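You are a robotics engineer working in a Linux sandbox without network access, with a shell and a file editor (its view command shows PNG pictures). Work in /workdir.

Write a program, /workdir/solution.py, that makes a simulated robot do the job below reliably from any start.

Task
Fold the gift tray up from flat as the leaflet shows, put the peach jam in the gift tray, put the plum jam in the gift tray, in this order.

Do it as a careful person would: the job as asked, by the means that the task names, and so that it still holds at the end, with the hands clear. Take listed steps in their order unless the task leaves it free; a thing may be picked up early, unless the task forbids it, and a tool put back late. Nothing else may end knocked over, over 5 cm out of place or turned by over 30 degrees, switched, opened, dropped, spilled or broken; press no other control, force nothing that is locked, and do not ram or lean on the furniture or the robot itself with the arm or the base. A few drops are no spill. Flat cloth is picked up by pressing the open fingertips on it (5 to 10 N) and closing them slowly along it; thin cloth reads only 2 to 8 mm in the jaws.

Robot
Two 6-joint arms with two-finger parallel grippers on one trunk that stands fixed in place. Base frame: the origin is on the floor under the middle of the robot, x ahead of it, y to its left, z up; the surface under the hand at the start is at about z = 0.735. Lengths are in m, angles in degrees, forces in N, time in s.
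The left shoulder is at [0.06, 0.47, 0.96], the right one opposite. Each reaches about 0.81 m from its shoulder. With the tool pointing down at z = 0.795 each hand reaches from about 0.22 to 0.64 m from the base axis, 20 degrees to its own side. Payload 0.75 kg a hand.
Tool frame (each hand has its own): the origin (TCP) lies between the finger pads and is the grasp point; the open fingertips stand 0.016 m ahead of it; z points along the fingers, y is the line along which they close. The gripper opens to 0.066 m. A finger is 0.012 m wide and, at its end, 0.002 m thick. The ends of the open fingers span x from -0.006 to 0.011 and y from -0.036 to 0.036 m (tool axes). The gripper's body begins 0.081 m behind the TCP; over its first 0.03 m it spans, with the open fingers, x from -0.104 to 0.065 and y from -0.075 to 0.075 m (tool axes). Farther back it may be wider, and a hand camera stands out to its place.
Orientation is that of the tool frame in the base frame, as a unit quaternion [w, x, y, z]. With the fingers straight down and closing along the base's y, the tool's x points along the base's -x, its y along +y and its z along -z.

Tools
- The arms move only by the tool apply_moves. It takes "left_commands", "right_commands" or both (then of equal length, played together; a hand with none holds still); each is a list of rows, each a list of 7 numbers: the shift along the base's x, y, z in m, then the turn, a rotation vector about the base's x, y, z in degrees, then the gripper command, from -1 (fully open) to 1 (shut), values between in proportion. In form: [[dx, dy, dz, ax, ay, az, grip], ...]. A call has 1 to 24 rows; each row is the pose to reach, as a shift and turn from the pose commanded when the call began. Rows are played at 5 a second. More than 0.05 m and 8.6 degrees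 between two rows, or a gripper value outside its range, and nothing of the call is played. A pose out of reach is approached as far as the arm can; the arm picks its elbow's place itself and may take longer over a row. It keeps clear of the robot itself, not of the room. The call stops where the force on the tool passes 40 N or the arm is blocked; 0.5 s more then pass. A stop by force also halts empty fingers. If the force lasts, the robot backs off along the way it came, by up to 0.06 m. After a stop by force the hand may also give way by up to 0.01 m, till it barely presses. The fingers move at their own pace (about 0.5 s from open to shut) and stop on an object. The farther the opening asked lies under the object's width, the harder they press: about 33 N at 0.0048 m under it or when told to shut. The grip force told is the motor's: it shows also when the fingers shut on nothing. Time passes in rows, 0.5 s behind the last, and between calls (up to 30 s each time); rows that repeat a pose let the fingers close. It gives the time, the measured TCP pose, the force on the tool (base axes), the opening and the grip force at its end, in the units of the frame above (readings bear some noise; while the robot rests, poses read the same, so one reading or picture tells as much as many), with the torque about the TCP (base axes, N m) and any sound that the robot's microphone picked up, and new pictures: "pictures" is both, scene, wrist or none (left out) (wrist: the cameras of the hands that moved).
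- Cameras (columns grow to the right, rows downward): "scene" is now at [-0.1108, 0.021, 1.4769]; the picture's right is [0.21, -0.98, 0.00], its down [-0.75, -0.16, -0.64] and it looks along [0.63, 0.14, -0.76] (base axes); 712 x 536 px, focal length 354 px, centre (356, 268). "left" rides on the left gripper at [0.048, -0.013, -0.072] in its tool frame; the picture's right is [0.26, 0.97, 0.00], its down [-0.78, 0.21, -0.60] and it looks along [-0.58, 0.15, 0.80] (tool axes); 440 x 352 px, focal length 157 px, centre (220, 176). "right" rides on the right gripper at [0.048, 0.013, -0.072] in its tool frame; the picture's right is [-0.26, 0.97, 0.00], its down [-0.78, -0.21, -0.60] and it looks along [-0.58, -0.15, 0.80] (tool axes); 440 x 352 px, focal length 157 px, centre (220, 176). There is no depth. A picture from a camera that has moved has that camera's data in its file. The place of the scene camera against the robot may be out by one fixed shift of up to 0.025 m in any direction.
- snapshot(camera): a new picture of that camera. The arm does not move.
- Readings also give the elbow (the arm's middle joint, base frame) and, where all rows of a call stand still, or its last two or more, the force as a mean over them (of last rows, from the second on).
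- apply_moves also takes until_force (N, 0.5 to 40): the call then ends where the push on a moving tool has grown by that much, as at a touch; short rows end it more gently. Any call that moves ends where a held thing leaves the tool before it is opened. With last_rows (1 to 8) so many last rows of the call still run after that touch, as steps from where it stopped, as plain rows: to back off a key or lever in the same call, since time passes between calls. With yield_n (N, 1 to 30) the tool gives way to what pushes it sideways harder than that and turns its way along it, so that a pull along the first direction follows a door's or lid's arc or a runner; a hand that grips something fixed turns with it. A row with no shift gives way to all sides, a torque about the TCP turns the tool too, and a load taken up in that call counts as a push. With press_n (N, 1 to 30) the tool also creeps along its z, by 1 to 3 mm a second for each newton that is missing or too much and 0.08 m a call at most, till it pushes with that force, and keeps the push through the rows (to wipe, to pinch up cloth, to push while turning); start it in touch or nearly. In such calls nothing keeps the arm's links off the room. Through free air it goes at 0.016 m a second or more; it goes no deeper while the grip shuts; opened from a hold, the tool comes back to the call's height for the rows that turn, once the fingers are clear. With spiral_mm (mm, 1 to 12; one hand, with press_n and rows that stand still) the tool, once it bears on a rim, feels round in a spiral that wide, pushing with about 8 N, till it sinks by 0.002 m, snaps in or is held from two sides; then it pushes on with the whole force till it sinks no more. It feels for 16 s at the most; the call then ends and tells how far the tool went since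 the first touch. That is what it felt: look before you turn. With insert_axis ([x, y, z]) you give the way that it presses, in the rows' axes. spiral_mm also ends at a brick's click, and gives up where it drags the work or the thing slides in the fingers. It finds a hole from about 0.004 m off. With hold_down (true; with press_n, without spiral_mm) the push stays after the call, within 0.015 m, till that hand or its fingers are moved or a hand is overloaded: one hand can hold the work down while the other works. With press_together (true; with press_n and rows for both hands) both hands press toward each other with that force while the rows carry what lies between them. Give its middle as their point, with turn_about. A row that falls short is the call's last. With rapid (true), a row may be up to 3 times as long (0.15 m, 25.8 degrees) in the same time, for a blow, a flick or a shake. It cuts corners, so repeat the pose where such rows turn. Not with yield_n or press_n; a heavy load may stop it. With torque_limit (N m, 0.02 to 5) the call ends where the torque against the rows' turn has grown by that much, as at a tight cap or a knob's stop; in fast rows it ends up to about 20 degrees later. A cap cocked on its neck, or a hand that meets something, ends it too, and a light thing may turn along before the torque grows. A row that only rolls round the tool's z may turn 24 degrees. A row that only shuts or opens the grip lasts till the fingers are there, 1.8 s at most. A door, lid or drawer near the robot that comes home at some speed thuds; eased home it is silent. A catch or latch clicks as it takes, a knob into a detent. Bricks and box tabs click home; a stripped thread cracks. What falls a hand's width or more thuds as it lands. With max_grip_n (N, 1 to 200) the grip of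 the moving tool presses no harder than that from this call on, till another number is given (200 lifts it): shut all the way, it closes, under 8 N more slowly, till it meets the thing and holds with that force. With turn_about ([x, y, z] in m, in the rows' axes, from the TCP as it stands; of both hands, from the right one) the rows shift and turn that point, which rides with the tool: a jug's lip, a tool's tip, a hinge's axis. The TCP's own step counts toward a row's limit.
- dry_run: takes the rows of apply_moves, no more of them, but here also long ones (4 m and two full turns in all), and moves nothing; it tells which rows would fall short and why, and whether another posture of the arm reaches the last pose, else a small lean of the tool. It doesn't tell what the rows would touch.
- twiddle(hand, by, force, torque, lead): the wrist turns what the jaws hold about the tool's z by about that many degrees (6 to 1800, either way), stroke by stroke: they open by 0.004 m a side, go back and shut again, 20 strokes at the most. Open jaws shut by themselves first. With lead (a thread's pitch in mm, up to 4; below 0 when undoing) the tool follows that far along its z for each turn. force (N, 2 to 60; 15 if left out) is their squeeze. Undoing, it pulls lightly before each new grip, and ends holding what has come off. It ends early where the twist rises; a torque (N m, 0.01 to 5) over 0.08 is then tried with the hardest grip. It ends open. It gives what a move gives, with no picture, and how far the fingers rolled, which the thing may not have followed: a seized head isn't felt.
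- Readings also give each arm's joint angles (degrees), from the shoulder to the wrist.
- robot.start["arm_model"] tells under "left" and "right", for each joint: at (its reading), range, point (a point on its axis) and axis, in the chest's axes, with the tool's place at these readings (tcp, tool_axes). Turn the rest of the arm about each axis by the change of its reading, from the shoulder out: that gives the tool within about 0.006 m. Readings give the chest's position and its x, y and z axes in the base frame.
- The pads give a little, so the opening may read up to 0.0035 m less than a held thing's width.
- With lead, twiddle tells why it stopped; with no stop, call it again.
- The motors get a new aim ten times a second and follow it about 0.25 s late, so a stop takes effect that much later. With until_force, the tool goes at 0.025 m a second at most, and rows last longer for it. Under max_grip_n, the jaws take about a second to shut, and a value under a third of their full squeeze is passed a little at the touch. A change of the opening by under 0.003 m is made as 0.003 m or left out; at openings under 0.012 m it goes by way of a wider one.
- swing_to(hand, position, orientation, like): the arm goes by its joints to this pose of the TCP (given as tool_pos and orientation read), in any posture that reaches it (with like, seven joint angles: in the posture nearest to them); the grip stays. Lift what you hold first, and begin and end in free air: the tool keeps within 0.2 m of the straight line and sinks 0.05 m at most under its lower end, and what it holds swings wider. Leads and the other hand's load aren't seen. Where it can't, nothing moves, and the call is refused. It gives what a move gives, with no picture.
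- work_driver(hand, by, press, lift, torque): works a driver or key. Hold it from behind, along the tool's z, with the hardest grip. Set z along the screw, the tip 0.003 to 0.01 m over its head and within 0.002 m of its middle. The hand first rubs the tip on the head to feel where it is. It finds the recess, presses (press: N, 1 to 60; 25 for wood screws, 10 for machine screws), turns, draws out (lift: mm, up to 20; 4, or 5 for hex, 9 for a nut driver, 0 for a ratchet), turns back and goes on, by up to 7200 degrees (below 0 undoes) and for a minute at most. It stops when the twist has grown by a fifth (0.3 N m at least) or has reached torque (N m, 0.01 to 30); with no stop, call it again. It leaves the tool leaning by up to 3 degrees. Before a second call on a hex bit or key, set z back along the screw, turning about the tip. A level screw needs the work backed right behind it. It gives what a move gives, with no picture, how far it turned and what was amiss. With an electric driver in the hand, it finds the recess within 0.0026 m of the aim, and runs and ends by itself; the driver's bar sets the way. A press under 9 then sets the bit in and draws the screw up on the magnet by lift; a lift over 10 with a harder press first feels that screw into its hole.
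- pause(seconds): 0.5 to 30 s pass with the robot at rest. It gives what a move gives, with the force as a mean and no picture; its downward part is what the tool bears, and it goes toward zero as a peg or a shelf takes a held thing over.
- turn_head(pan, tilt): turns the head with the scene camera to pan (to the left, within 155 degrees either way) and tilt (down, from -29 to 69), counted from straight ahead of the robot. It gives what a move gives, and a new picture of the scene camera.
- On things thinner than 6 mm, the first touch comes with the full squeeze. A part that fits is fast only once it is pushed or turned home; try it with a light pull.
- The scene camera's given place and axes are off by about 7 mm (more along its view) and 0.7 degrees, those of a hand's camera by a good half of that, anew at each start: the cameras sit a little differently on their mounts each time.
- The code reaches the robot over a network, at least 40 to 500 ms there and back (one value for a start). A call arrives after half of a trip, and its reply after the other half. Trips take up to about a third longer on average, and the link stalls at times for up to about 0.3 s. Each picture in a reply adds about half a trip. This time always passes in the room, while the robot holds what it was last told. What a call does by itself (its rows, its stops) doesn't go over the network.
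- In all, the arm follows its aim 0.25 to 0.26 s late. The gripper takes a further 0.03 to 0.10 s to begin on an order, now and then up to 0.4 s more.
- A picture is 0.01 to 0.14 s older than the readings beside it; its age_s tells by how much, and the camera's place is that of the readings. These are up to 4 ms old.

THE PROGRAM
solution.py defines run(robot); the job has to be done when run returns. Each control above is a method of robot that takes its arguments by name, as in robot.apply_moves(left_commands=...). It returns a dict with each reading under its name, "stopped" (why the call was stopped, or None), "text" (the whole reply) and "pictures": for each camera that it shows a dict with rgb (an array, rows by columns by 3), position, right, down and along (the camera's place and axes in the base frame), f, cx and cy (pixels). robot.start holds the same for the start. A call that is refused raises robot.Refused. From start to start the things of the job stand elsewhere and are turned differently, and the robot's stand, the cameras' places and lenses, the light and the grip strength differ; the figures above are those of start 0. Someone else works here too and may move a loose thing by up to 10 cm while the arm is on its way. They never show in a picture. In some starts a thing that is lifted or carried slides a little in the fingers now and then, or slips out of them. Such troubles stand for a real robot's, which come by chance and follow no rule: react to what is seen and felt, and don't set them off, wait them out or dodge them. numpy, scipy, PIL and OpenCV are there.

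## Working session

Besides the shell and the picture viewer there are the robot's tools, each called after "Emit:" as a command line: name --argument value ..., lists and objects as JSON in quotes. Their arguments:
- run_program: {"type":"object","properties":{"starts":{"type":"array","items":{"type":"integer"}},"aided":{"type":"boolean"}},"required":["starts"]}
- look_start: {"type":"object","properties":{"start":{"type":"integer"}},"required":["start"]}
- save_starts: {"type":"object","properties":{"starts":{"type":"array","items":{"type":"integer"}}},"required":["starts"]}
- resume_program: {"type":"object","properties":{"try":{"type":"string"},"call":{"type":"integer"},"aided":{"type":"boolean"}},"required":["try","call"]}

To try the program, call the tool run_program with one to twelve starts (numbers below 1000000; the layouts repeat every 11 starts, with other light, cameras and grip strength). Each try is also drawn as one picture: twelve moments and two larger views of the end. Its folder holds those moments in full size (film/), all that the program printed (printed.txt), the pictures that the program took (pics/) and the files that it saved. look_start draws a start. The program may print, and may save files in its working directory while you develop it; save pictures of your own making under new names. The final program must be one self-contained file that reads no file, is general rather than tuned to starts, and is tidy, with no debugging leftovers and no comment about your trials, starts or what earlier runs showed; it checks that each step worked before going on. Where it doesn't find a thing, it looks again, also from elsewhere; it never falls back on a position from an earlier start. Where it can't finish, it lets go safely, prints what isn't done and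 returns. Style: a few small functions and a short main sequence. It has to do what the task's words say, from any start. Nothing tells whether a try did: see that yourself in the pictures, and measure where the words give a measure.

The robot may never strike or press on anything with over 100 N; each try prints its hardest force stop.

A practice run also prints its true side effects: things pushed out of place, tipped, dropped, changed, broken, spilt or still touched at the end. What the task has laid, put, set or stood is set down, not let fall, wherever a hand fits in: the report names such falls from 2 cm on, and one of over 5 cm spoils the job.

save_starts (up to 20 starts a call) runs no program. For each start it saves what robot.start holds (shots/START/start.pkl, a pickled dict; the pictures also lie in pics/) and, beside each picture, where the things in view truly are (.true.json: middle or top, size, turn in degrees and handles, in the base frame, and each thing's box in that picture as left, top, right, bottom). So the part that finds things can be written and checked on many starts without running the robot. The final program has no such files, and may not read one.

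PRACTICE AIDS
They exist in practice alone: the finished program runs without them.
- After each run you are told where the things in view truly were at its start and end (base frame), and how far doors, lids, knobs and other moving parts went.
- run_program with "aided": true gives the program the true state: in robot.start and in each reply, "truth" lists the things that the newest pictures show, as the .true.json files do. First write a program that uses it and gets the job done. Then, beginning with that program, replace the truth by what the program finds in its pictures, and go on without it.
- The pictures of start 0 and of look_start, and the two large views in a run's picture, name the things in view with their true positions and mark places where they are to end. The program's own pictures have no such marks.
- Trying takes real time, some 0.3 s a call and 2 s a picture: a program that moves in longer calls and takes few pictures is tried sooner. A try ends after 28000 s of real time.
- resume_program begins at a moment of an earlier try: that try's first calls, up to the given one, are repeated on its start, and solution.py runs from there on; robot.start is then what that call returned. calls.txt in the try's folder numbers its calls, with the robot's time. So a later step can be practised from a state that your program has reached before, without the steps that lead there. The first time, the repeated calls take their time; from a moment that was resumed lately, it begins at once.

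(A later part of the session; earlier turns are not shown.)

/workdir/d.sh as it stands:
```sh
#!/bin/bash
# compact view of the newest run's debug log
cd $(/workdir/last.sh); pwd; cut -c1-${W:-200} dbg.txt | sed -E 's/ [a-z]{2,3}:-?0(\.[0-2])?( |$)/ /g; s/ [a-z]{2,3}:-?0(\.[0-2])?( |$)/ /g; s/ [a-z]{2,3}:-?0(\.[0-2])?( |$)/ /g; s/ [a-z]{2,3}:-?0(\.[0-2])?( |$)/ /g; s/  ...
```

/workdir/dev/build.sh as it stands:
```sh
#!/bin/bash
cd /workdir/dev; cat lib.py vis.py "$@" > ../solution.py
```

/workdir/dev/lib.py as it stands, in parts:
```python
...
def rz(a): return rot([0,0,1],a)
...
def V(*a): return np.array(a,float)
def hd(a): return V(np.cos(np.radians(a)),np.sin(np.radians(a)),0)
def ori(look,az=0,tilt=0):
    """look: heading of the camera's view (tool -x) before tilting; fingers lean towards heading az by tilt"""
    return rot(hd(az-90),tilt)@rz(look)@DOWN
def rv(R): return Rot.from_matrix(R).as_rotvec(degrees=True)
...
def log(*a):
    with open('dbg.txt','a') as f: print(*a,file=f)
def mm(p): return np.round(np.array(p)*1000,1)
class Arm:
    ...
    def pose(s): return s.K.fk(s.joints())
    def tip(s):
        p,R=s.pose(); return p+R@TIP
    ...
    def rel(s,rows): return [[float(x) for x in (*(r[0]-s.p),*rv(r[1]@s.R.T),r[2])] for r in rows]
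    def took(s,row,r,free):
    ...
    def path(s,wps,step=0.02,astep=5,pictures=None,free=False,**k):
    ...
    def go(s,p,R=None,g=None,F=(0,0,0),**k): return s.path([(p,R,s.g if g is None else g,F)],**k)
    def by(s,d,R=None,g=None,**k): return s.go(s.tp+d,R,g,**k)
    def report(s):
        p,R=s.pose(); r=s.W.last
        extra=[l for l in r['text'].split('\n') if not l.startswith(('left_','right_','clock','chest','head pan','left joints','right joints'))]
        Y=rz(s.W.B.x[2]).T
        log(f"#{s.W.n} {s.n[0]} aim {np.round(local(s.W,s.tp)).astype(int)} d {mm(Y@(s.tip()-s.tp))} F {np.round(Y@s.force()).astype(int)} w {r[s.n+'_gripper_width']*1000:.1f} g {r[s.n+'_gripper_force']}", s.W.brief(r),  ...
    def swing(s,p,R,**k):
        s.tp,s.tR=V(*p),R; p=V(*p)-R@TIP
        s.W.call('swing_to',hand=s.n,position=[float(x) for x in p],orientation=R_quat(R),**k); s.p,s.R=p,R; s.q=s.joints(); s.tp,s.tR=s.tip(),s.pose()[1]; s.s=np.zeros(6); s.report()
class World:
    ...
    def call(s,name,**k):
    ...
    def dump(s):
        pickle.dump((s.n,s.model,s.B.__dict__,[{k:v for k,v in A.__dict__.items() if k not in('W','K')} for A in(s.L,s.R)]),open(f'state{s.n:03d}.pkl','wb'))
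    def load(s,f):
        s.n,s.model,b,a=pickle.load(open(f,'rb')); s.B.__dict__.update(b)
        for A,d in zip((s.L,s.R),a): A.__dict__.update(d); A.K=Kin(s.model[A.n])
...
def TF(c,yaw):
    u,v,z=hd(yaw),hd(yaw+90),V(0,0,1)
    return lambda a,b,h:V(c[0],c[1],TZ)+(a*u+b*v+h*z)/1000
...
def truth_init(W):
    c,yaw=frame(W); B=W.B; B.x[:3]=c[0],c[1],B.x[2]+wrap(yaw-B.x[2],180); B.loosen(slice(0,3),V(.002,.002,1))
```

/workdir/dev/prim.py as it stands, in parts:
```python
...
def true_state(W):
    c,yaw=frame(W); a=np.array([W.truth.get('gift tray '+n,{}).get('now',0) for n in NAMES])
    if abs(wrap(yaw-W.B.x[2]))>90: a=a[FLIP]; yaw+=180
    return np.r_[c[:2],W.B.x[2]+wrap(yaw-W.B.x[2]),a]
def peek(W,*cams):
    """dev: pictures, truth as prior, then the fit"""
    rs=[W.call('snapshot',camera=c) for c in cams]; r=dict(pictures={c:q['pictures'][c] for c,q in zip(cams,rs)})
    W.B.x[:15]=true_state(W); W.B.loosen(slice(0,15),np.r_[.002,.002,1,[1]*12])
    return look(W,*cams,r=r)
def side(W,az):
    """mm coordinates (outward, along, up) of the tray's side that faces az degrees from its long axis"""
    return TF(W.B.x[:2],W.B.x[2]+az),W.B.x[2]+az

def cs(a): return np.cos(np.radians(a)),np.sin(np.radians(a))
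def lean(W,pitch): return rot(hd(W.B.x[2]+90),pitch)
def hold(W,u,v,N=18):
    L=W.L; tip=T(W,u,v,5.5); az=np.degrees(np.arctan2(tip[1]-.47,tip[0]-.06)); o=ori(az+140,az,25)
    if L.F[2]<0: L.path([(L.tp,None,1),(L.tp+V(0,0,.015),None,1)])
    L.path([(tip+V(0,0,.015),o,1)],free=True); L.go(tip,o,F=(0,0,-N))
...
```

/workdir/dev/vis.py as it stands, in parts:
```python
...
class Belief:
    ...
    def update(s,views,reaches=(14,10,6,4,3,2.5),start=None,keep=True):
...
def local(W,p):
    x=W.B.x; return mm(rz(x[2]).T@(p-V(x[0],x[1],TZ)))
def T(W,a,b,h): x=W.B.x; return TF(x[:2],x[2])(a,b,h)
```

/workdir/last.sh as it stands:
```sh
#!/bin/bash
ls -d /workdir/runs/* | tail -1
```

View /workdir/start0/pics/000_scene.png

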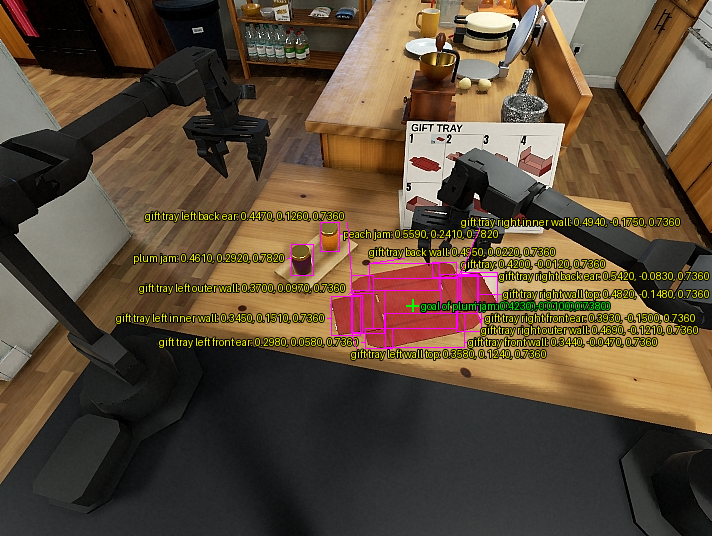

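```bash
cd /workdir/dev; cat > e13.py <<'EOF'
def tru(W):
    W.truth.update({t['name']:t for t in W.last.get('truth') or []}); return true_state(W)
def follow(W,off):
    s=tru(W); W.B.x[:15]=s; W.B.x[:3]+=off
def trial(W,off,sv,al,pitch,psi,G,Fin,Fd=6,s=-15,top=25,N=18,dt=4):
    R=W.R; follow(W,off); yaw=W.B.x[2]; x0=W.B.x[:3].copy()
    P,az=side(W,90*sv); e=hd(az); s=s*-sv
    o=rz(-sv*psi)@lean(W,pitch)@ori(yaw,az,-al)
    c=lambda w:o@V(-.005 if pitch else 0,np.sign(o[:,1]@e)*w/2000,0)
    f=lambda r,h,w=66:(P(r,s,h)-c(w),o)
    R.go(*f(115,20),g=-1,free=True,max_grip_n=200)
    R.go(*f(115,1),F=(0,0,-Fd))
    R.go(*f(111,1),F=(0,0,-Fd))
    out=[]
    def rec(): out.append('%.0f/%.0f'%(tru(W)[3 if sv>0 else 4],W.last['right_gripper_width']*1000))
    rec()
    R.go(*f(111,1),g=1,F=(0,0,-Fd),max_grip_n=G); rec()
    for t in np.arange(dt,top+.1,dt):
        R.go(*f(56.5+53.5*cs(t)[0],2+53.5*cs(t)[1],56),1,-Fin*e); rec()
        if W.last['right_gripper_width']<0.003: break
    d=tru(W)[:3]+off-x0
    log('TRIAL sv',sv,'al',al,'pitch',pitch,'psi',psi,'G',G,'Fin',Fin,':',' '.join(out),'moved',mm(d[:2]),round(d[2],1))
    R.path([(R.tp+e*.01,None,-1),(R.tp+V(0,0,.01)+e*.025,None,-1),(R.tp+V(0,0,.035)+e*.025,None,-1)],max_grip_n=200)
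    follow(W,off); P,az=side(W,90*sv)
    R.go(*f(100,25),g=-1); R.go(*f(100,4),F=(0,0,-4)); R.go(*f(100,25)); log('   rest',tru(W)[3:5])
def run(robot):
    W=World(robot); L,R=W.L,W.R; B=W.B
    W.load('/workdir/runs/017_start0/state019.pkl')
    off=B.x[:3]-tru(W)[:3]; log(off)
    for a in [(1,4,20,12,4,8),(1,4,20,12,6,10),(1,12,20,12,4,8),(1,4,20,0,4,8),(1,20,20,12,4,8),(-1,4,0,0,4,8),(-1,4,8,10,4,8),(-1,12,8,10,4,8),(-1,4,8,10,6,10)]:
        try:
            follow(W,off); 
            if a[0]<0 and R.tp[0]>.4: R.go(T(W,100,0,90))
            hold(W,-20,-10*a[0] if a[0]>0 else 35)
            trial(W,off,*a)
        except RuntimeError as ex:
            log('TRIAL failed',a,ex); 
            for A in(L,R): A.F=np.zeros(3); A.swing(A.tip()+V(0,0,.05),A.pose()[1])
EOF
sed -i 's/hold(W,-20,-10\*a\[0\] if a\[0\]>0 else 35)/hold(W,-20,-35*a[0])/' e13.py; ./build.sh prim.py e13.py
```

```text
(no output)
```

Emit:
resume_program --try "017_start0" --call 19 --aided true

```text
start 0: the program crashed; ended at 167 s after 105 calls; force stops 3, the hardest at 40 N; side effects: gift tray is still touched; picture: runs/019_start0/film.png
truly, at the start (base frame, m): gift tray middle [0.42, -0.012, 0.736], turned -66.0 degrees; peach jam middle [0.559, 0.241, 0.782], turned 71.0 degrees; gift tray inside top [0.423, -0.01, 0.738], turned -66.0 degrees; plum jam middle [0.461, 0.292, 0.782], turned 51.0 degrees; gift tray front wall middle [0.344, -0.047, 0.736], turned to -0.0 degrees (shut 90.0, open 0.0); gift tray right front ear middle [0.393, -0.15, 0.736], turned to -0.0 degrees (shut 90.0, open 0.0); gift tray left front ear middle [0.298, 0.058, 0.736], turned to -0.0 degrees (shut 90.0, open 0.0); gift tray right outer wall middle [0.469,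 -0.121, 0.736], turned to 0.0 degrees (shut 90.0, open 0.0); gift tray left outer wall middle [0.37, 0.097, 0.736], turned to 0.0 degrees (shut 90.0, open 0.0); gift tray right wall top middle [0.482, -0.148, 0.736], turned to -0.0 degrees (shut 90.0, open 0.0); gift tray back wall middle [0.495, 0.022, 0.736], turned to -0.0 degrees (shut 90.0, open 0.0); gift tray left wall top middle [0.358, 0.124, 0.736], turned to -0.0 degrees (shut 90.0, open 0.0); gift tray right inner wall middle [0.494, -0.175, 0.736], turned to -0.0 degrees (shut 90.0, open 0.0); gift tray right back ear middle [0.542, -0.083, 0.736], turned to -0.0 degrees (shut 90.0, open 0.0); gift tray left back ear middle [0.447, 0.126, 0.736], turned to 0.0 degrees (shut 90.0, open 0.0); gift tray left inner wall middle [0.345, 0.151, 0.736], turned to -0.0 degrees (shut 90.0, open 0.0)
truly, at the end (base frame, m): gift tray middle [0.377, -0.133, 0.736], turned -86.0 degrees; peach jam middle [0.559, 0.241, 0.782], turned 71.0 degrees; gift tray inside top [0.381, -0.132, 0.738], turned -86.0 degrees; plum jam middle [0.461, 0.292, 0.782], turned 51.0 degrees; gift tray front wall middle [0.294, -0.138, 0.737], turned to 0.0 degrees (shut 90.0, open 0.0); gift tray back wall middle [0.46, -0.127, 0.737], turned to 1.7 degrees (shut 90.0, open 0.0); gift tray left outer wall middle [0.369, -0.013, 0.737], turned to 0.5 degrees (shut 90.0, open 0.0); gift tray left back ear middle [0.451, -0.013, 0.737], turned to 0.2 degrees (shut 90.0, open 0.0); gift tray left front ear middle [0.288, -0.024, 0.737], turned to 0.1 degrees (shut 90.0, open 0.0); gift tray left wall top middle [0.367, 0.017, 0.737], turned to 0.5 degrees (shut 90.0, open 0.0); gift tray right front ear middle [0.303, -0.252, 0.737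], turned to 0.0 degrees (shut 90.0, open 0.0); gift tray left inner wall middle [0.365, 0.046, 0.737], turned to -0.0 degrees (shut 90.0, open 0.0); gift tray right back ear middle [0.466, -0.242, 0.737], turned to 0.2 degrees (shut 90.0, open 0.0); gift tray right outer wall middle [0.385, -0.252, 0.737], turned to 0.2 degrees (shut 90.0, open 0.0); gift tray right wall top middle [0.387, -0.282, 0.737], turned to -0.0 degrees (shut 90.0, open 0.0); gift tray right inner wall middle [0.389, -0.311, 0.737], turned to -0.0 degrees (shut 90.0, open 0.0)
truly, parts that move: gift tray front wall turns from 90 (shut) to 0 (open) degrees: -0 at the start, -0 to 3.2 on the way, 0 at the end; gift tray right front ear turns from 90 (shut) to 0 (open) degrees: -0 at the start, -0 to -0 on the way, 0 at the end; gift tray left front ear turns from 90 (shut) to 0 (open) degrees: -0 at the start, -0 to 0.1 on the way, 0.1 at the end; gift tray right outer wall turns from 90 (shut) to 0 (open) degrees: 0 at the start, 0 to 0.7 on the way, 0.2 at the end; gift tray left outer wall turns from 90 (shut) to 0 (open) degrees: 0 at the start, 0 to 1 on the way, 0.5 at the end; gift tray right wall top turns from 90 (shut) to 0 (open) degrees: -0 at the start, -0 to 0.4 on the way, -0 at the end; gift tray back wall turns from 90 (shut) to 0 (open) degrees: -0 at the start, -0.1 to 16.4 on the way, 1.7 at the end; gift tray left wall top turns from 90 (shut) to 0 (open) degrees: -0 at the start, -0 to 1.1 on the way, 0.5 at the end
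Traceback (most recent call last):
  File "solution.py", line 456, in run
    hold(W,-20,-35*a[0])
    ~~~~^^^^^^^^^^^^^^^^
  File "solution.py", line 398, in hold
    if L.F[2]<0: L.path([(L.tp,None,1),(L.tp+V(0,0,.015),None,1)])
                 ~~~~~~^^^^^^^^^^^^^^^^^^^^^^^^^^^^^^^^^^^^^^^^^^^
  File "solution.py", line 105, in path
    if not s.took(ch[-1],r,free): break
           ~~~~~~^^^^^^^^^^^^^^^
  File "solution.py", line 92, in took
    s.report(); raise RuntimeError('stopped')
                ^^^^^^^^^^^^^^^^^^^^^^^^^^^^^
RuntimeError: stopped

During handling of the above exception, another exception occurred:

Traceback (most recent call last):
  File "solution.py", line 460, in run
    for A in(L,R): A.F=np.zeros(3); A.swing(A.tip()+V(0,0,.05),A.pose()[1])
                                    ~~~~~~~^^^^^^^^^^^^^^^^^^^^^^^^^^^^^^^^
  File "solution.py", line 116, in swing
    s.W.call('swing_to',hand=s.n,position=[float(x) for x in p],orientation=R_quat(R),**k); s.p,s.R=p,R; s.q=s.joints(); s.tp,s.tR=s.tip(),s.pose()[1]; s.s=np.zeros(6); s.report()
    ~~~~~~~~^^^^^^^^^^^^^^^^^^^^^^^^^^^^^^^^^^^^^^^^^^^^^^^^^^^^^^^^^^^^^^^^^^^^^^^^^^^^^^
  File "solution.py", line 123, in call
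    r=getattr(s.robot,name)(**k)
Refused: it found no way there; nothing moved
```

```bash
cd /workdir; ./d.sh 'TRIAL|rest|UNREA|stop'
```

```text
/workdir/runs/019_start0
TRIAL sv 1 al 4 pitch 20 psi 12 G 4 Fin 8 : 0/66 1/50 8/47 8/45 10/46 11/46 14/46 -0/42 moved [-5. -6.] -2.0
 rest [-0. 0.8]
#43 r aim [-25 83 9] d [6.2 2.9 4.] F [0 -1 0] w 30.4 g 0.1 | [378 -110] -80 bw:1.2 stops so far: 1, the hardest at 40 N stopped in row 2 (left hand): the force on the tool passed its limit at 
TRIAL failed (1, 4, 20, 12, 6, 10) stopped
#44 l aim [-19 -50 32] d [0. 0. 0.] F [13 4 -6] w 0.0 g 0.1 | [378 -110] -80 bw:1.2 stops so far: 1, the hardest at 40 N
#45 r aim [-8 70 33] d [0. 0. 0.] F [0 -1 -7] w 0.0 g 26.0 | [378 -110] -80 bw:1.2 stops so far: 1, the hardest at 40 N
#46 l aim [-20 -35 20] d [0. -0.7 0.3] F [-15 -4 5] w 0.0 g 0.1 | [378 -110] -80 bw:1.2 stops so far: 1, the hardest at 40 N
#47 l aim [-20 -35 6] d [-2.4 -0.1 0.1] F [-19 -7 22] w 0.0 g 0.0 | [379 -111] -80 bw:1.2 stops so far: 1, the hardest at 40 N
#48 r aim [-24 84 28] d [1.1 -0.1 -1.3] F [8 -16 3] w 66.0 g 0.0 | [379 -111] -80 bw:1.2 stops so far: 1, the hardest at 40 N
#49 r aim [-24 84 9] d [1.7 0.9 0.8] F [8 -13 12] w 64.8 g 0.0 | [379 -112] -80 bw:1.2 stops so far: 1, the hardest at 40 N
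#50 r aim [-24 80 9] d [1.6 4. 1.] F [-8 17 -2] w 66.0 g 0.1 | [379 -112] -80 bw:1.2 stops so far: 1, the hardest at 40 N
#51 r aim [-24 80 9] d [4.4 3.6 -0.1] F [-4 12 -4] w 51.2 g 2.4 | [378 -113] -81 bw:1.7 stops so far: 1, the hardest at 40 N
#52 r aim [-23 84 13] d [4.1 1.5 1.2] F [8 -10 2] w 48.0 g 3.3 | [378 -113] -81 bw:6.8 stops so far: 1, the hardest at 40 N
#53 r aim [-23 83 17] d [5. 1.3 -2.4] F [-8 23 -8] w 48.4 g 4.3 | [377 -114] -81 bw:6.7 stops so far: 1, the hardest at 40 N
#54 r aim [-23 83 20] d [5.8 1.2 -4.] F [-7 23 -8] w 48.4 g 4.5 | [377 -114] -81 bw:9 stops so far: 1, the hardest at 40 N
#55 r aim [-23 82 24] d [6.6 1.1 -4.3] F [-6 23 -9] w 48.4 g 3.6 | [377 -115] -82 bw:11.9 stops so far: 1, the hardest at 40 N
#56 r aim [-23 80 28] d [7. 1.4 -4.8] F [-7 24 -10] w 48.8 g 4.5 | [376 -115] -82 tilt1 bw:14.1 stops so far: 1, the hardest at 40 N
#57 r aim [-23 79 31] d [7.7 1.8 -5.1] F [-7 24 -10] w 48.8 g 4.1 | [376 -115] -82 tilt1 bw:16.4 stops so far: 1, the hardest at 40 N
TRIAL sv 1 al 12 pitch 20 psi 12 G 4 Fin 8 : 1/66 2/51 7/48 7/48 9/48 12/48 14/49 16/49 moved [-3. -4.] -2.0
#58 r aim [-23 104 66] d [6.2 -26.6 -39.7] F [1 -3 1] w 65.6 g 0.1 | [376 -116] -82 stops so far: 2, the hardest at 40 N stopped in row 2 (left hand): the force on the tool passed its limit at 
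TRIAL failed (1, 12, 20, 12, 4, 8) stopped
#59 l aim [-22 -50 29] d [0. 0. 0.] F [10 4 -6] w 0.0 g 0.0 | [375 -115] -82 stops so far: 2, the hardest at 40 N
#60 r aim [-7 63 48] d [0. 0. 0.] F [1 -2 -6] w 65.6 g 0.0 | [375 -115] -82 stops so far: 2, the hardest at 40 N
#61 l aim [-20 -35 20] d [0.4 -0.4 -0.3] F [-14 -5 4] w 0.0 g 0.0 | [375 -115] -82 stops so far: 2, the hardest at 40 N
#62 l aim [-20 -35 6] d [-1.6 0.9 0.] F [-8 -4 21] w 0.0 g 0.0 | [375 -115] -82 stops so far: 2, the hardest at 40 N
#63 r aim [-19 82 24] d [0.6 -0.8 -1.7] F [-7 15 -6] w 65.6 g 0.1 | [375 -115] -82 stops so far: 2, the hardest at 40 N
#64 r aim [-19 82 5] d [1.1 -0.8 0.2] F [9 -12 14] w 64.8 g 0.0 | [375 -115] -82 stops so far: 2, the hardest at 40 N
#65 r aim [-19 78 5] d [1.4 2.5 0.5] F [-8 17 -2] w 66.0 g 1.6 | [375 -115] -82 stops so far: 2, the hardest at 40 N
#66 r aim [-19 78 5] d [4. 4.6 0.7] F [-1 7 -5] w 50.8 g 3.2 | [374 -117] -83 bw:1.6 stops so far: 2, the hardest at 40 N
#67 r aim [-19 82 9] d [3.5 2. 4.3] F [8 -7 -1] w 47.2 g 2.5 | [374 -117] -83 bw:9.2 stops so far: 2, the hardest at 40 N
#68 r aim [-19 82 13] d [3.7 3.2 0.9] F [-9 22 -7] w 44.4 g 4.4 | [374 -117] -83 bw:9.6 stops so far: 2, the hardest at 40 N
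#69 r aim [-19 81 17] d [5.4 2. -0.5] F [-8 23 -8] w 44.4 g 4.7 | [372 -118] -83 bw:12 stops so far: 2, the hardest at 40 N
#70 r aim [-19 80 20] d [6.6 2.4 -2.2] F [-8 23 -8] w 44.4 g 5.1 | [372 -118] -84 bw:13.9 stops so far: 2, the hardest at 40 N
#71 r aim [-19 79 24] d [7. 2.6 -3.2] F [-7 22 -10] w 44.4 g 4.2 | [372 -119] -84 bw:16.2 stops so far: 2, the hardest at 40 N
#72 r aim [-19 77 27] d [7.2 -0.9 -4.2] F [5 -9 2] w 37.2 g 0.0 | [371 -119] -84 stops so far: 3, the hardest at 40 N stopped in row 1 (left hand): the force on the tool passed its limit at 40 
TRIAL failed (1, 4, 20, 0, 4, 8) stopped
#73 l aim [-20 -48 29] d [0. 0. 0.] F [10 3 -6] w 0.0 g 0.0 | [370 -119] -84 stops so far: 3, the hardest at 40 N
#74 r aim [-2 65 46] d [0. 0. 0.] F [0 -2 -7] w 10.0 g 0.1 | [370 -119] -84 stops so far: 3, the hardest at 40 N
#75 l aim [-20 -35 20] d [-1.4 -0.4 -1.2] F [4 2 4] w 0.0 g 0.1 | [370 -119] -84 stops so far: 3, the hardest at 40 N
#76 l aim [-20 -35 6] d [-3.1 1. -0.1] F [-16 -6 22] w 0.0 g 0.0 | [371 -120] -84 stops so far: 3, the hardest at 40 N
#77 r aim [-22 85 32] d [1. 0.1 -1.] F [8 -16 3] w 65.6 g 0.1 | [371 -120] -84 stops so far: 3, the hardest at 40 N
#78 r aim [-22 85 13] d [1.5 0.7 1.4] F [10 -14 14] w 64.4 g 0.1 | [371 -121] -84 stops so far: 3, the hardest at 40 N
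#79 r aim [-22 81 13] d [1.3 3.5 1.3] F [-8 18 -1] w 66.0 g 0.1 | [371 -121] -84 stops so far: 3, the hardest at 40 N
#80 r aim [-22 81 13] d [4.1 5.6 -0.2] F [-1 9 -4] w 47.2 g 2.6 | [370 -122] -85 bw:2.7 stops so far: 3, the hardest at 40 N
#81 r aim [-22 84 16] d [3.5 2.1 -0.7] F [8 -8 2] w 47.2 g 2.7 | [370 -122] -85 bw:5 stops so far: 3, the hardest at 40 N
#82 r aim [-22 84 20] d [4.8 1.3 -1.2] F [-9 23 -5] w 48.0 g 4.7 | [370 -123] -85 bw:7.9 stops so far: 3, the hardest at 40 N
#83 r aim [-22 83 24] d [6.1 1. -2.9] F [-8 24 -8] w 47.6 g 3.7 | [369 -124] -85 bw:10.1 stops so far: 3, the hardest at 40 N
#84 r aim [-22 82 28] d [6.5 1.5 -4.3] F [-7 23 -9] w 47.6 g 4.3 | [369 -124] -85 bw:12.6 stops so far: 3, the hardest at 40 N
#85 r aim [-22 81 31] d [6.8 1.4 -4.4] F [-7 24 -9] w 47.6 g 3.8 | [368 -124] -86 bw:15.2 stops so far: 3, the hardest at 40 N
#86 r aim [-22 80 34] d [0.5 -9. -4.3] F [-5 10 -6] w 43.6 g 0.1 | [368 -125] -86 bw:1.3 stops so far: 3, the hardest at 40 N
TRIAL sv 1 al 20 pitch 20 psi 12 G 4 Fin 8 : 1/66 3/47 5/47 8/48 10/48 13/48 15/48 1/44 moved [-3. -5.] -2.0
#87 r aim [-22 105 70] d [0.9 1.6 -1.1] F [0 -1 -6] w 65.6 g 0.1 | [368 -125] -86 bw:1.3 stops so far: 3, the hardest at 40 N
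#88 r aim [-21 70 37] d [0.4 0.5 -2.1] F [-8 16 -6] w 65.6 g 0.0 | [368 -125] -86 bw:1.3 stops so far: 3, the hardest at 40 N
#89 r aim [-21 70 16] d [1.1 -0.9 0.4] F [12 -16 12] w 64.4 g 0.1 | [368 -125] -86 stops so far: 3, the hardest at 40 N
#90 r aim [-21 70 37] d [0.9 -1.4 -2.8] F [-7 13 -6] w 65.6 g 0.1 | [368 -125] -86 bw:1.5 stops so far: 3, the hardest at 40 N
 rest [1.5 1.]
#91 r aim [100 0 90] d [0.5 -0.4 -3.4] F [-5 10 -4] w 65.6 g 0.1 | [368 -125] -86 bw:1.5 stops so far: 3, the hardest at 40 N
#92 l aim [-25 -33 20] d [-0.5 1.8 0.9] F [15 6 -6] w 0.0 g 0.1 | [369 -126] -86 bw:1.5 stops so far: 3, the hardest at 40 N
#93 l aim [-20 35 20] d [-1.2 1.1 -1.4] F [-20 -10 4] w 0.0 g 0.1 | [369 -126] -86 bw:1.5 stops so far: 3, the hardest at 40 N
#94 l aim [-20 35 6] d [-2.4 1.7 0.6] F [-13 -7 22] w 0.0 g 0.0 | [370 -127] -86 bw:1.5 stops so far: 3, the hardest at 40 N
#95 r aim [-15 -82 22] d [-1.5 0.8 2.3] F [9 -6 3] w 65.6 g 0.2 | [370 -127] -86 bw:1.5 stops so far: 3, the hardest at 40 N
#96 r aim [-15 -82 3] d [-1.3 0.9 -0.4] F [8 -4 10] w 65.6 g 0.0 | [370 -127] -86 bw:1.5 stops so far: 3, the hardest at 40 N
#97 r aim [-15 -78 3] d [-1.4 -2.9 -0.5] F [8 -10 6] w 66.0 g 1.9 | [370 -127] -86 bw:1.5 stops so far: 3, the hardest at 40 N
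#98 r aim [-15 -78 3] d [-1.6 -3.7 -1.] F [9 -9 10] w 60.8 g 3.6 | [370 -127] -86 bw:1.5 stops so far: 3, the hardest at 40 N
#99 r aim [-15 -82 8] d [-0.1 -0.8 -2.3] F [-7 1 -8] w 46.8 g 2.9 | [372 -128] -86 bw:1.6 fw:1.8 stops so far: 3, the hardest at 40 N
#100 r aim [-15 -82 11] d [0.5 -2.1 -4.8] F [-4 -3 -10] w 42.0 g 2.8 | [374 -128] -86 bw:1.7 fw:3.2 stops so far: 3, the hardest at 40 N
#101 r aim [-15 -81 15] d [-1.7 5.1 0.7] F [2 -1 -7] w 28.0 g 0.1 | [374 -128] -86 bw:1.7 stops so far: 3, the hardest at 40 N
#102 r aim [-15 -80 19] d [-1.6 6.8 0.4] F [2 -2 -8] w 16.0 g 0.1 | [374 -128] -86 bw:1.7 stops so far: 3, the hardest at 40 N
#103 r aim [-15 -79 22] d [-1.2 6.1 0.3] F [2 -2 -8] w 0.0 g 15.9 | [374 -128] -86 bw:1.7 stops so far: 3, the hardest at 40 N
TRIAL sv -1 al 4 pitch 0 psi 0 G 4 Fin 8 : 1/66 1/61 2/47 3/42 1/28 1/16 1/0 moved [4. -1.] 0.0
#104 r aim [-15 -104 57] d [-0. -0.3 -1.7] F [2 -1 -7] w 66.0 g 0.0 | [374 -128] -86 bw:1.7 stops so far: 3, the hardest at 40 N
#105 r aim [-15 -67 27] d [-1.9 0.5 0.9] F [7 -6 4] w 66.0 g 0.1 | [374 -128] -86 bw:1.7 stops so far: 3, the hardest at 40 N
#106 r aim [-15 -67 6] d [-1.5 2.5 0.3] F [-2 3 4] w 66.0 g 0.1 | [374 -128] -86 bw:1.7 stops so far: 3, the hardest at 40 N
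#107 r aim [-15 -67 27] d [-0.7 1.6 -1.4] F [0 0 -8] w 66.0 g 0.1 | [374 -128] -86 bw:1.7 stops so far: 3, the hardest at 40 N
 rest [1.7 -0.]
#108 l aim [-23 29 20] d [-1.1 3.3 2.5] F [18 10 -6] w 0.0 g 0.0 | [374 -128] -86 bw:1.7 stops so far: 3, the hardest at 40 N
#109 l aim [-20 35 20] d [-0.2 0.3 -0.6] F [-20 -10 2] w 0.0 g 0.0 | [374 -128] -86 bw:1.7 stops so far: 3, the hardest at 40 N
#110 l aim [-20 35 6] d [-1.5 0.6 0.8] F [-12 -6 22] w 0.0 g 0.0 | [375 -130] -86 bw:1.7 stops so far: 3, the hardest at 40 N
#111 r aim [-25 -83 23] d [0.3 0.7 -2.5] F [-10 7 -7] w 66.0 g 0.1 | [375 -130] -86 bw:1.7 stops so far: 3, the hardest at 40 N
#112 r aim [-25 -83 4] d [2.5 -0.4 -0.6] F [0 1 17] w 66.0 g 0.0 | [375 -131] -86 bw:1.7 stops so far: 3, the hardest at 40 N
#113 r aim [-25 -79 4] d [2.4 -4.3 -1.] F [13 -13 15] w 66.0 g 0.4 | [375 -131] -86 bw:1.7 stops so far: 3, the hardest at 40 N
#114 r aim [-25 -79 4] d [2.2 -4.7 -1.3] F [10 -11 20] w 64.8 g 5.6 | [376 -131] -86 bw:1.7 stops so far: 3, the hardest at 40 N
#115 r aim [-24 -83 8] d [-0.4 4.3 0.8] F [-3 2 -6] w 50.0 g 0.0 | [376 -131] -86 bw:1.7 stops so far: 3, the hardest at 40 N
#116 r aim [-24 -83 12] d [-0.4 3.7 0.2] F [-3 2 -7] w 35.2 g 0.1 | [376 -131] -86 bw:1.7 stops so far: 3, the hardest at 40 N
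#117 r aim [-24 -82 16] d [-1.5 6.2 1.8] F [2 -2 -7] w 20.0 g 0.2 | [376 -131] -86 bw:1.7 stops so far: 3, the hardest at 40 N
#118 r aim [-24 -81 19] d [-2.6 8.4 3.3] F [1 -1 -7] w 0.0 g 5.8 | [376 -131] -86 bw:1.7 stops so far: 3, the hardest at 40 N
TRIAL sv -1 al 4 pitch 8 psi 10 G 4 Fin 8 : 0/66 0/65 0/50 0/35 0/20 0/0 moved [1. -1.] 0.0
#119 r aim [-24 -106 54] d [-1.5 0.3 -0.2] F [2 0 -7] w 66.0 g 0.0 | [376 -131] -86 bw:1.7 stops so far: 3, the hardest at 40 N
#120 r aim [-25 -68 28] d [-1.7 1.2 1.2] F [8 -6 4] w 66.0 g 0.0 | [376 -131] -86 bw:1.7 stops so far: 3, the hardest at 40 N
#121 r aim [-25 -68 7] d [-0. 1.4 -0.6] F [2 -2 8] w 66.0 g 0.1 | [376 -131] -86 bw:1.7 stops so far: 3, the hardest at 40 N
#122 r aim [-25 -68 28] d [0.3 2. -0.9] F [1 0 -7] w 66.0 g 0.1 | [376 -131] -86 bw:1.7 stops so far: 3, the hardest at 40 N
 rest [1.7 -0.]
TRIAL failed (-1, 12, 8, 10, 4, 8) stopped
123 166.9 s apply_moves
           ~~~~~~~~~~~~^^
Refused: it found no way there; nothing moved
```

```bash
cd /workdir/dev; python3 - <<'EOF'
s=open('lib.py').read()
s=s.replace("""        extra=[l for l in r['text'].split('\\n') if not l.startswith(('left_','right_','clock','chest','head pan','left joints','right joints'))]""",
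"""        extra=[l[:110] for l in r['text'].split('\\n') if not l.startswith(('left_','right_','clock','chest','head pan','left joints','right joints','stops so far'))]""")
s=s.replace("""    def by(s,d,""","""    def relax(s):
        s.s=np.zeros(6); return s.go(s.tp,F=s.F)
    def by(s,d,""")
s+='''
def both(W,wl,wr,step=.03,**k):
    rows=[[],[]]; keep=[dict(A.__dict__) for A in(W.L,W.R)]
    for a,b in zip(wl,wr):
        n=max(len(A.rows([w],step)) for A,w in((W.L,a),(W.R,b)))
        for i,(A,w) in enumerate(((W.L,a),(W.R,b))):
            R1=A.tR if len(w)<2 or w[1] is None else w[1]; v=rv(R1@A.tR.T); F1=V(*w[3]) if len(w)>3 else V(0,0,0)
            rr=A.rows([(A.tp+(w[0]-A.tp)*t,Rot.from_rotvec(v*t,degrees=True).as_matrix()@A.tR,w[2] if len(w)>2 else None,A.F+(F1-A.F)*t) for t in np.arange(1,n+1)/n],1,90)
            rows[i]+=rr; _,_,A.g,A.tp,A.tR,A.q,A.s,A.F=rr[-1]
    for A,d in zip((W.L,W.R),keep): A.__dict__.update(d)
    for i in range(0,len(rows[0]),24):
        a,b=rows[0][i:i+24],rows[1][i:i+24]
        r=W.call('apply_moves',left_commands=W.L.rel(a),right_commands=W.R.rel(b),**k); W.L.took(a[-1],r,False); W.R.took(b[-1],r,False)
    return r
'''
open('lib.py','w').write(s)
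EOF
cat > prim2.py <<'EOF'
def tru(W):
    W.truth.update({t['name']:t for t in W.last.get('truth') or []}); return true_state(W)
def follow(W):
    s=tru(W); W.B.x[:15]=s; W.B.x[:3]+=W.B.off
def calib(W,*cams):
    peek(W,*cams); W.B.off=W.B.x[:3]-tru(W)[:3]
def azim(A,p): return np.degrees(np.arctan2(p[1]-A.sg*.47,p[0]-.06))
def pin_ori(A,p,tilt=None):
    az=azim(A,p); d=np.hypot(p[1]-A.sg*.47,p[0]-.06)
    return ori(az,az,np.clip((d-.5)*180,5,35) if tilt is None else tilt)
def drag(W,x1,pins=((-120,0),(120,0)),N=10):
    x0=W.B.x[:3].copy(); L,R=W.L,W.R
    def at(x,h,F=0): 
        ps=[TF(x[:2],x[2])(*p,h) for p in pins]
        return [(p,pin_ori(A,p),1,(0,0,-F)) for A,p in zip((L,R),ps)]
    both(W,*zip(at(x0,70),at(x0,15)))
    n=int(max(abs(x1[2]-x0[2])/5,np.linalg.norm(x1[:2]-x0[:2])/.012))+2
    both(W,*zip(*[at(x,4.5,N) for x in np.linspace(x0,x1,n)],at(x1,4.5),at(x1,70)))
    W.B.x[:3]=x1
def holder(W,A,u,v,N=15,tilt=25):
    tip=T(W,u,v,5.5); o=pin_ori(A,tip,tilt)
    if A.F[2]<0: A.path([(A.tp,None,1),(A.tp+V(0,0,.015),None,1)])
    A.path([(tip+V(0,0,.015),o,1)],free=True); A.go(tip,o,F=(0,0,-N)); A.relax()
EOF
cat > e14.py <<'EOF'
def run(robot):
    W=World(robot); L,R=W.L,W.R; B=W.B
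    B.x[2]=-66; truth_init(W)
    for A,u in((R,120),(L,-120)):
        p=T(W,u,0,120); A.swing(p,pin_ori(A,p))
    both(W,[(T(W,-120,0,70),)],[(T(W,120,0,70),)]); calib(W,'left','right','scene')
    drag(W,V(.42,-.06,0)); calib(W,'left','right','scene')
    R.go(T(W,120,-150,100)); both(W,[(T(W,0,120,100),ori(0,-90,30),-1)],[(T(W,0,-120,100),ori(0,90,30),-1)])
    both(W,[(T(W,0,110,60),)],[(T(W,0,-110,60),)]); calib(W,'left','right','scene'); W.dump()
EOF
./build.sh prim.py prim2.py e14.py
```

```text
(no output)
```

Emit:
run_program --starts '[0]' --aided true

```text
start 0: the program crashed; ended at 7 s after 7 calls; force stops 0; side effects: none; picture: runs/020_start0/film.png
truly, at the start (base frame, m): gift tray middle [0.42, -0.012, 0.736], turned -66.0 degrees; peach jam middle [0.559, 0.241, 0.782], turned 71.0 degrees; gift tray inside top [0.423, -0.01, 0.738], turned -66.0 degrees; plum jam middle [0.461, 0.292, 0.782], turned 51.0 degrees; gift tray front wall middle [0.344, -0.047, 0.736], turned to -0.0 degrees (shut 90.0, open 0.0); gift tray right front ear middle [0.393, -0.15, 0.736], turned to -0.0 degrees (shut 90.0, open 0.0); gift tray left front ear middle [0.298, 0.058, 0.736], turned to -0.0 degrees (shut 90.0, open 0.0); gift tray right outer wall middle [0.469, -0.121, 0.736], turned to 0.0 degrees (shut 90.0, open 0.0); gift tray left outer wall middle [0.37, 0.097, 0.736], turned to 0.0 degrees (shut 90.0, open 0.0); gift tray right wall top middle [0.482, -0.148, 0.736], turned to -0.0 degrees (shut 90.0, open 0.0); gift tray back wall middle [0.495, 0.022, 0.736], turned to -0.0 degrees (shut 90.0, open 0.0); gift tray left wall top middle [0.358, 0.124, 0.736], turned to -0.0 degrees (shut 90.0, open 0.0); gift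 tray right inner wall middle [0.494, -0.175, 0.736], turned to -0.0 degrees (shut 90.0, open 0.0); gift tray right back ear middle [0.542, -0.083, 0.736], turned to -0.0 degrees (shut 90.0, open 0.0); gift tray left back ear middle [0.447, 0.126, 0.736], turned to 0.0 degrees (shut 90.0, open 0.0); gift tray left inner wall middle [0.345, 0.151, 0.736], turned to -0.0 degrees (shut 90.0, open 0.0)
truly, at the end (base frame, m): gift tray middle [0.42, -0.012, 0.736], turned -66.0 degrees; peach jam middle [0.559, 0.241, 0.782], turned 71.0 degrees; gift tray inside top [0.423, -0.01, 0.738], turned -66.0 degrees; plum jam middle [0.461, 0.292, 0.782], turned 51.0 degrees; gift tray right outer wall middle [0.469, -0.121, 0.736], turned to 0.0 degrees (shut 90.0, open 0.0); gift tray left outer wall middle [0.37, 0.097, 0.736], turned to 0.0 degrees (shut 90.0, open 0.0); gift tray right wall top middle [0.482, -0.148, 0.736], turned to -0.0 degrees (shut 90.0, open 0.0); gift tray left wall top middle [0.358, 0.124, 0.736], turned to -0.0 degrees (shut 90.0, open 0.0); gift tray right inner wall middle [0.494, -0.175, 0.736], turned to -0.0 degrees (shut 90.0, open 0.0); gift tray left inner wall middle [0.345, 0.151, 0.736], turned to -0.0 degrees (shut 90.0, open 0.0); gift tray right front ear middle [0.393, -0.15, 0.736], turned to -0.0 degrees (shut 90.0, open 0.0); gift tray left front ear middle [0.298, 0.058, 0.736], turned to -0.0 degrees (shut 90.0, open 0.0); gift tray right back ear middle [0.542, -0.083, 0.736], turned to -0.0 degrees (shut 90.0, open 0.0); gift tray left back ear middle [0.447, 0.126, 0.736], turned to 0.0 degrees (shut 90.0, open 0.0); gift tray front wall middle [0.344, -0.047, 0.736], turned to -0.0 degrees (shut 90.0, open 0.0); gift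 tray back wall middle [0.495, 0.022, 0.736], turned to -0.0 degrees (shut 90.0, open 0.0)
truly, parts that move: gift tray front wall turns from 90 (shut) to 0 (open) degrees: -0 at the start, -0 to -0 on the way, -0 at the end; gift tray right front ear turns from 90 (shut) to 0 (open) degrees: -0 at the start, -0 to -0 on the way, -0 at the end; gift tray left front ear turns from 90 (shut) to 0 (open) degrees: -0 at the start, -0 to -0 on the way, -0 at the end; gift tray right outer wall turns from 90 (shut) to 0 (open) degrees: 0 at the start, 0 to 0 on the way, 0 at the end; gift tray left outer wall turns from 90 (shut) to 0 (open) degrees: 0 at the start, 0 to 0 on the way, 0 at the end; gift tray right wall top turns from 90 (shut) to 0 (open) degrees: -0 at the start, -0 to -0 on the way, -0 at the end; gift tray back wall turns from 90 (shut) to 0 (open) degrees: -0 at the start, -0 to -0 on the way, -0 at the end; gift tray left wall top turns from 90 (shut) to 0 (open) degrees: -0 at the start, -0 to -0 on the way, -0 at the end
Traceback (most recent call last):
  File "solution.py", line 468, in run
    drag(W,V(.42,-.06,0)); calib(W,'left','right','scene')
    ~~~~^^^^^^^^^^^^^^^^^
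  File "solution.py", line 454, in drag
    both(W,*zip(at(x0,70),at(x0,15)))
    ~~~~^^^^^^^^^^^^^^^^^^^^^^^^^^^^^
  File "solution.py", line 174, in both
    r=W.call('apply_moves',left_commands=W.L.rel(a),right_commands=W.R.rel(b),**k); W.L.took(a[-1],r,False); W.R.took(b[-1],r,False)
  File "solution.py", line 125, in call
    r=getattr(s.robot,name)(**k)
Refused: row 2 steps farther than a row can; nothing moved
```

```bash
cd /workdir; ./d.sh | tail -50
```

```text
/workdir/runs/020_start0
#1 r aim [119 -1 118] d [0. 0. 0.] F [-1 3 5] w 66.0 g 0.1 | [420 -12] -66 
#2 l aim [-122 2 119] d [0. 0. 0.] F [0 1 4] w 66.0 g 0.0 | [420 -12] -66 
#3 l aim [-120 0 70] d [-0.8 -0.2 0.1] F [3 1 4] w 66.0 g 0.1 | [420 -12] -66 
#3 r aim [120 0 70] d [0.3 -0.3 0.1] F [-2 3 4] w 66.0 g 0.0 | [420 -12] -66 
 mount left [3.2 -2.2 -7.1] [0.2127 0.0152 -0.3244] 1.0
 mount right [1.7 1. 0.8] [-0.1808 0.0164 0.1942] 1.0
 LOOK ('left', 'right', 'scene') 556 738 [422.1 -14.1] -65.3 [0.2 -0.5 -0. 1.8 -0.9 1.7] [-0.6 -0. -0.1 -0.2 1.1 2.]
 TRUTH | [420 -12] -66 
 tip in tray left [-117. -5.6 75.2]
 tip in tray right [124.1 -4.7 70.4]
6 4.6 s snapshot
           ~~~~~~~~~~~~^^
Refused: row 2 steps farther than a row can; nothing moved
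```

```bash
cd /workdir/dev; sed -i 's/def both(W,wl,wr,step=.03/def both(W,wl,wr,step=.018/' lib.py; ./build.sh prim.py prim2.py e14.py
```

```text
(no output)
```

Emit:
run_program --starts '[0]' --aided true

```text
start 0: the program ran to its end; ended at 24 s after 17 calls; force stops 0; side effects: none; picture: runs/021_start0/film.png
truly, at the start (base frame, m): gift tray middle [0.42, -0.012, 0.736], turned -66.0 degrees; peach jam middle [0.559, 0.241, 0.782], turned 71.0 degrees; gift tray inside top [0.423, -0.01, 0.738], turned -66.0 degrees; plum jam middle [0.461, 0.292, 0.782], turned 51.0 degrees; gift tray front wall middle [0.344, -0.047, 0.736], turned to -0.0 degrees (shut 90.0, open 0.0); gift tray right front ear middle [0.393, -0.15, 0.736], turned to -0.0 degrees (shut 90.0, open 0.0); gift tray left front ear middle [0.298, 0.058, 0.736], turned to -0.0 degrees (shut 90.0, open 0.0); gift tray right outer wall middle [0.469, -0.121, 0.736], turned to 0.0 degrees (shut 90.0, open 0.0); gift tray left outer wall middle [0.37, 0.097, 0.736], turned to 0.0 degrees (shut 90.0, open 0.0); gift tray right wall top middle [0.482, -0.148, 0.736], turned to -0.0 degrees (shut 90.0, open 0.0); gift tray back wall middle [0.495, 0.022, 0.736], turned to -0.0 degrees (shut 90.0, open 0.0); gift tray left wall top middle [0.358, 0.124, 0.736], turned to -0.0 degrees (shut 90.0, open 0.0); gift tray right inner wall middle [0.494, -0.175, 0.736], turned to -0.0 degrees (shut 90.0, open 0.0); gift tray right back ear middle [0.542, -0.083, 0.736], turned to -0.0 degrees (shut 90.0, open 0.0); gift tray left back ear middle [0.447, 0.126, 0.736], turned to 0.0 degrees (shut 90.0, open 0.0); gift tray left inner wall middle [0.345, 0.151, 0.736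], turned to -0.0 degrees (shut 90.0, open 0.0)
truly, at the end (base frame, m): gift tray middle [0.424, -0.035, 0.737], turned -15.0 degrees; peach jam middle [0.559, 0.241, 0.782], turned 71.0 degrees; gift tray inside top [0.425, -0.031, 0.738], turned -15.0 degrees; plum jam middle [0.461, 0.292, 0.782], turned 51.0 degrees; gift tray back wall middle [0.445, 0.046, 0.737], turned to 0.4 degrees (shut 90.0, open 0.0); gift tray front wall middle [0.403, -0.115, 0.737], turned to 0.1 degrees (shut 90.0, open 0.0); gift tray right front ear middle [0.515, -0.143, 0.737], turned to 0.2 degrees (shut 90.0, open 0.0); gift tray left back ear middle [0.334, 0.073, 0.737], turned to 0.3 degrees (shut 90.0, open 0.0); gift tray right back ear middle [0.556, 0.015, 0.737], turned to 0.2 degrees (shut 90.0, open 0.0); gift tray left front ear middle [0.293, -0.085, 0.737], turned to 0.1 degrees (shut 90.0, open 0.0); gift tray right outer wall middle [0.54, -0.065, 0.737], turned to 0.0 degrees (shut 90.0, open 0.0); gift tray left outer wall middle [0.308, -0.005, 0.736], turned to -0.0 degrees (shut 90.0, open 0.0); gift tray right wall top middle [0.569, -0.072, 0.737], turned to 0.7 degrees (shut 90.0, open 0.0); small jam board middle [0.51, 0.267, 0.741], turned 63.0 degrees; gift tray left wall top middle [0.279, 0.003, 0.737], turned to 0.8 degrees (shut 90.0, open 0.0); gift tray right inner wall middle [0.598, -0.08, 0.737], turned to -0.0 degrees (shut 90.0, open 0.0)
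truly, parts that move: gift tray front wall turns from 90 (shut) to 0 (open) degrees: -0 at the start, -0 to 0.1 on the way, 0.1 at the end; gift tray right front ear turns from 90 (shut) to 0 (open) degrees: -0 at the start, -0 to 0.2 on the way, 0.2 at the end; gift tray left front ear turns from 90 (shut) to 0 (open) degrees: -0 at the start, -0 to 0.1 on the way, 0.1 at the end; gift tray right outer wall turns from 90 (shut) to 0 (open) degrees: 0 at the start, 0 to 0 on the way, 0 at the end; gift tray left outer wall turns from 90 (shut) to 0 (open) degrees: 0 at the start, 0 to 0 on the way, -0 at the end; gift tray right wall top turns from 90 (shut) to 0 (open) degrees: -0 at the start, -0 to 0.7 on the way, 0.7 at the end; gift tray back wall turns from 90 (shut) to 0 (open) degrees: -0 at the start, -0 to 0.4 on the way, 0.4 at the end; gift tray left wall top turns from 90 (shut) to 0 (open) degrees: -0 at the start, -0 to 0.8 on the way, 0.8 at the end
```

```bash
cd /workdir; ./d.sh | tail -n +12
```

```text
#7 l aim [-120 0 15] d [-0.9 0.2 -0.3] F [2 0 4] w 0.0 g 24.3 | [420 -12] -66 
#7 r aim [120 0 15] d [-2.2 -1.2 -0.5] F [0 1 3] w 0.0 g 26.0 | [420 -12] -66 
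#8 l aim [-10 -130 70] d [0.7 -1.3 1.6] F [-2 0 -7] w 0.0 g 24.8 | [424 -35] -15 
#8 r aim [91 88 70] d [-2.6 1.1 3.6] F [-2 2 -6] w 0.0 g 25.6 | [424 -35] -15 
 LOOK ('left', 'right', 'scene') 389 605 [424.9 -37.1] -14.6 [0.2 -0.6 0.1 1.7 -1.1 1.6] [-0.7 -0. -0.1 0.2 1.5 2.5]
 TRUTH | [424 -35] -15 
 tip in tray left [-115.3 -55.5 72.]
 tip in tray right [114.9 8.5 73.]
#12 r aim [120 -150 100] d [-0.2 -0.2 -0.7] F [10 10 -3] w 0.0 g 25.9 | [424 -35] -15 
#13 l aim [0 120 100] d [-1.3 0.7 -0.9] F [14 -5 -4] w 66.0 g 0.1 | [424 -35] -15 
#13 r aim [0 -120 100] d [-0.2 -0.2 -0.7] F [8 9 -4] w 66.0 g 0.1 | [424 -35] -15 
#14 l aim [0 110 60] d [-1.2 0.9 -0.2] F [-11 5 3] w 66.0 g 0.0 | [424 -35] -15 
#14 r aim [0 -110 60] d [0.1 0.9 1.4] F [-6 -8 4] w 66.0 g 0.0 | [424 -35] -15 
 LOOK ('left', 'right', 'scene') 567 660 [425.6 -38.] -15.0 [0.2 -0.5 0.1 1.4 -1.1 1.2] [-0.7 0.1 -0.4 0.1 2. 2.9]
 TRUTH | [424 -35] -15 
 tip in tray left [-2.9 112.8 58.7]
 tip in tray right [-0.2 -107.8 62.]
17 24.3 s snapshot
```

```bash
cd /workdir/dev; cat > e15.py <<'EOF'
def trial(W,al,nudge=True,pre=4,adv=8,up=5):
    R=W.R; follow(W); yaw=W.B.x[2]; x0=W.B.x[:3].copy()
    P,az=side(W,-90); e=hd(az); s=-20
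    o=ori(yaw,az,-al); y=o[:,1]*np.sign(o[:,1]@e); h0=2*cs(al)[1]
    f=lambda r,h,w=66:(P(r,s,h+h0)-y*w/2000,o,-1)
    out=[]
    def rec(n): out.append('%s %.1f (%.0f %.0f)'%(n,tru(W)[4],*(local(W,R.tip()+y*.033)[1:]*[-1,1])))
    D=V(0,0,-5)
    R.go(*f(120,15),free=True)
    R.path([(*f(118,0),D),(*f(110-pre,0),D)],step=.005); rec('touch')
    if nudge:
        R.path([(*f(110-pre,up),V(0,0,0))],step=.003); rec('up')
        R.path([(*f(116,up),V(0,0,0))],step=.002); rec('off')
        R.path([(*f(116,0),D),(*f(110-pre,0),D)],step=.005); rec('again')
    R.path([(*f(110-adv,0),D)],step=.003); rec('adv')
    for t in (8,16,24):
        R.path([(*f(56.5-adv+53.5*cs(t)[0],53.5*cs(t)[1]),V(0,0,0))],step=.003); rec('t%d'%t)
    d=tru(W)[:3]+W.B.off-x0
    log('TRIAL',al,nudge,pre,adv,':',' | '.join(out),'moved',mm(d[:2]),round(d[2],1))
    R.path([f(125,22)]); follow(W); P,az=side(W,-90)
    R.path([f(100,25),(*f(100,3),V(0,0,-4)),f(100,20)]); log('   rest',tru(W)[3:5])
def run(robot):
    W=World(robot); L,R=W.L,W.R; B=W.B
    W.load('/workdir/runs/021_start0/state017.pkl')
    L.go(T(W,-20,40,40),pin_ori(L,T(W,-20,40,0),25),g=1)
    for a in [(45,False),(45,True),(35,True),(25,True),(35,True,4,12),(55,False)]:
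        follow(W); holder(W,L,-20,35,18)
        trial(W,*a)
EOF
./build.sh prim.py prim2.py e15.py
```

```text
(no output)
```

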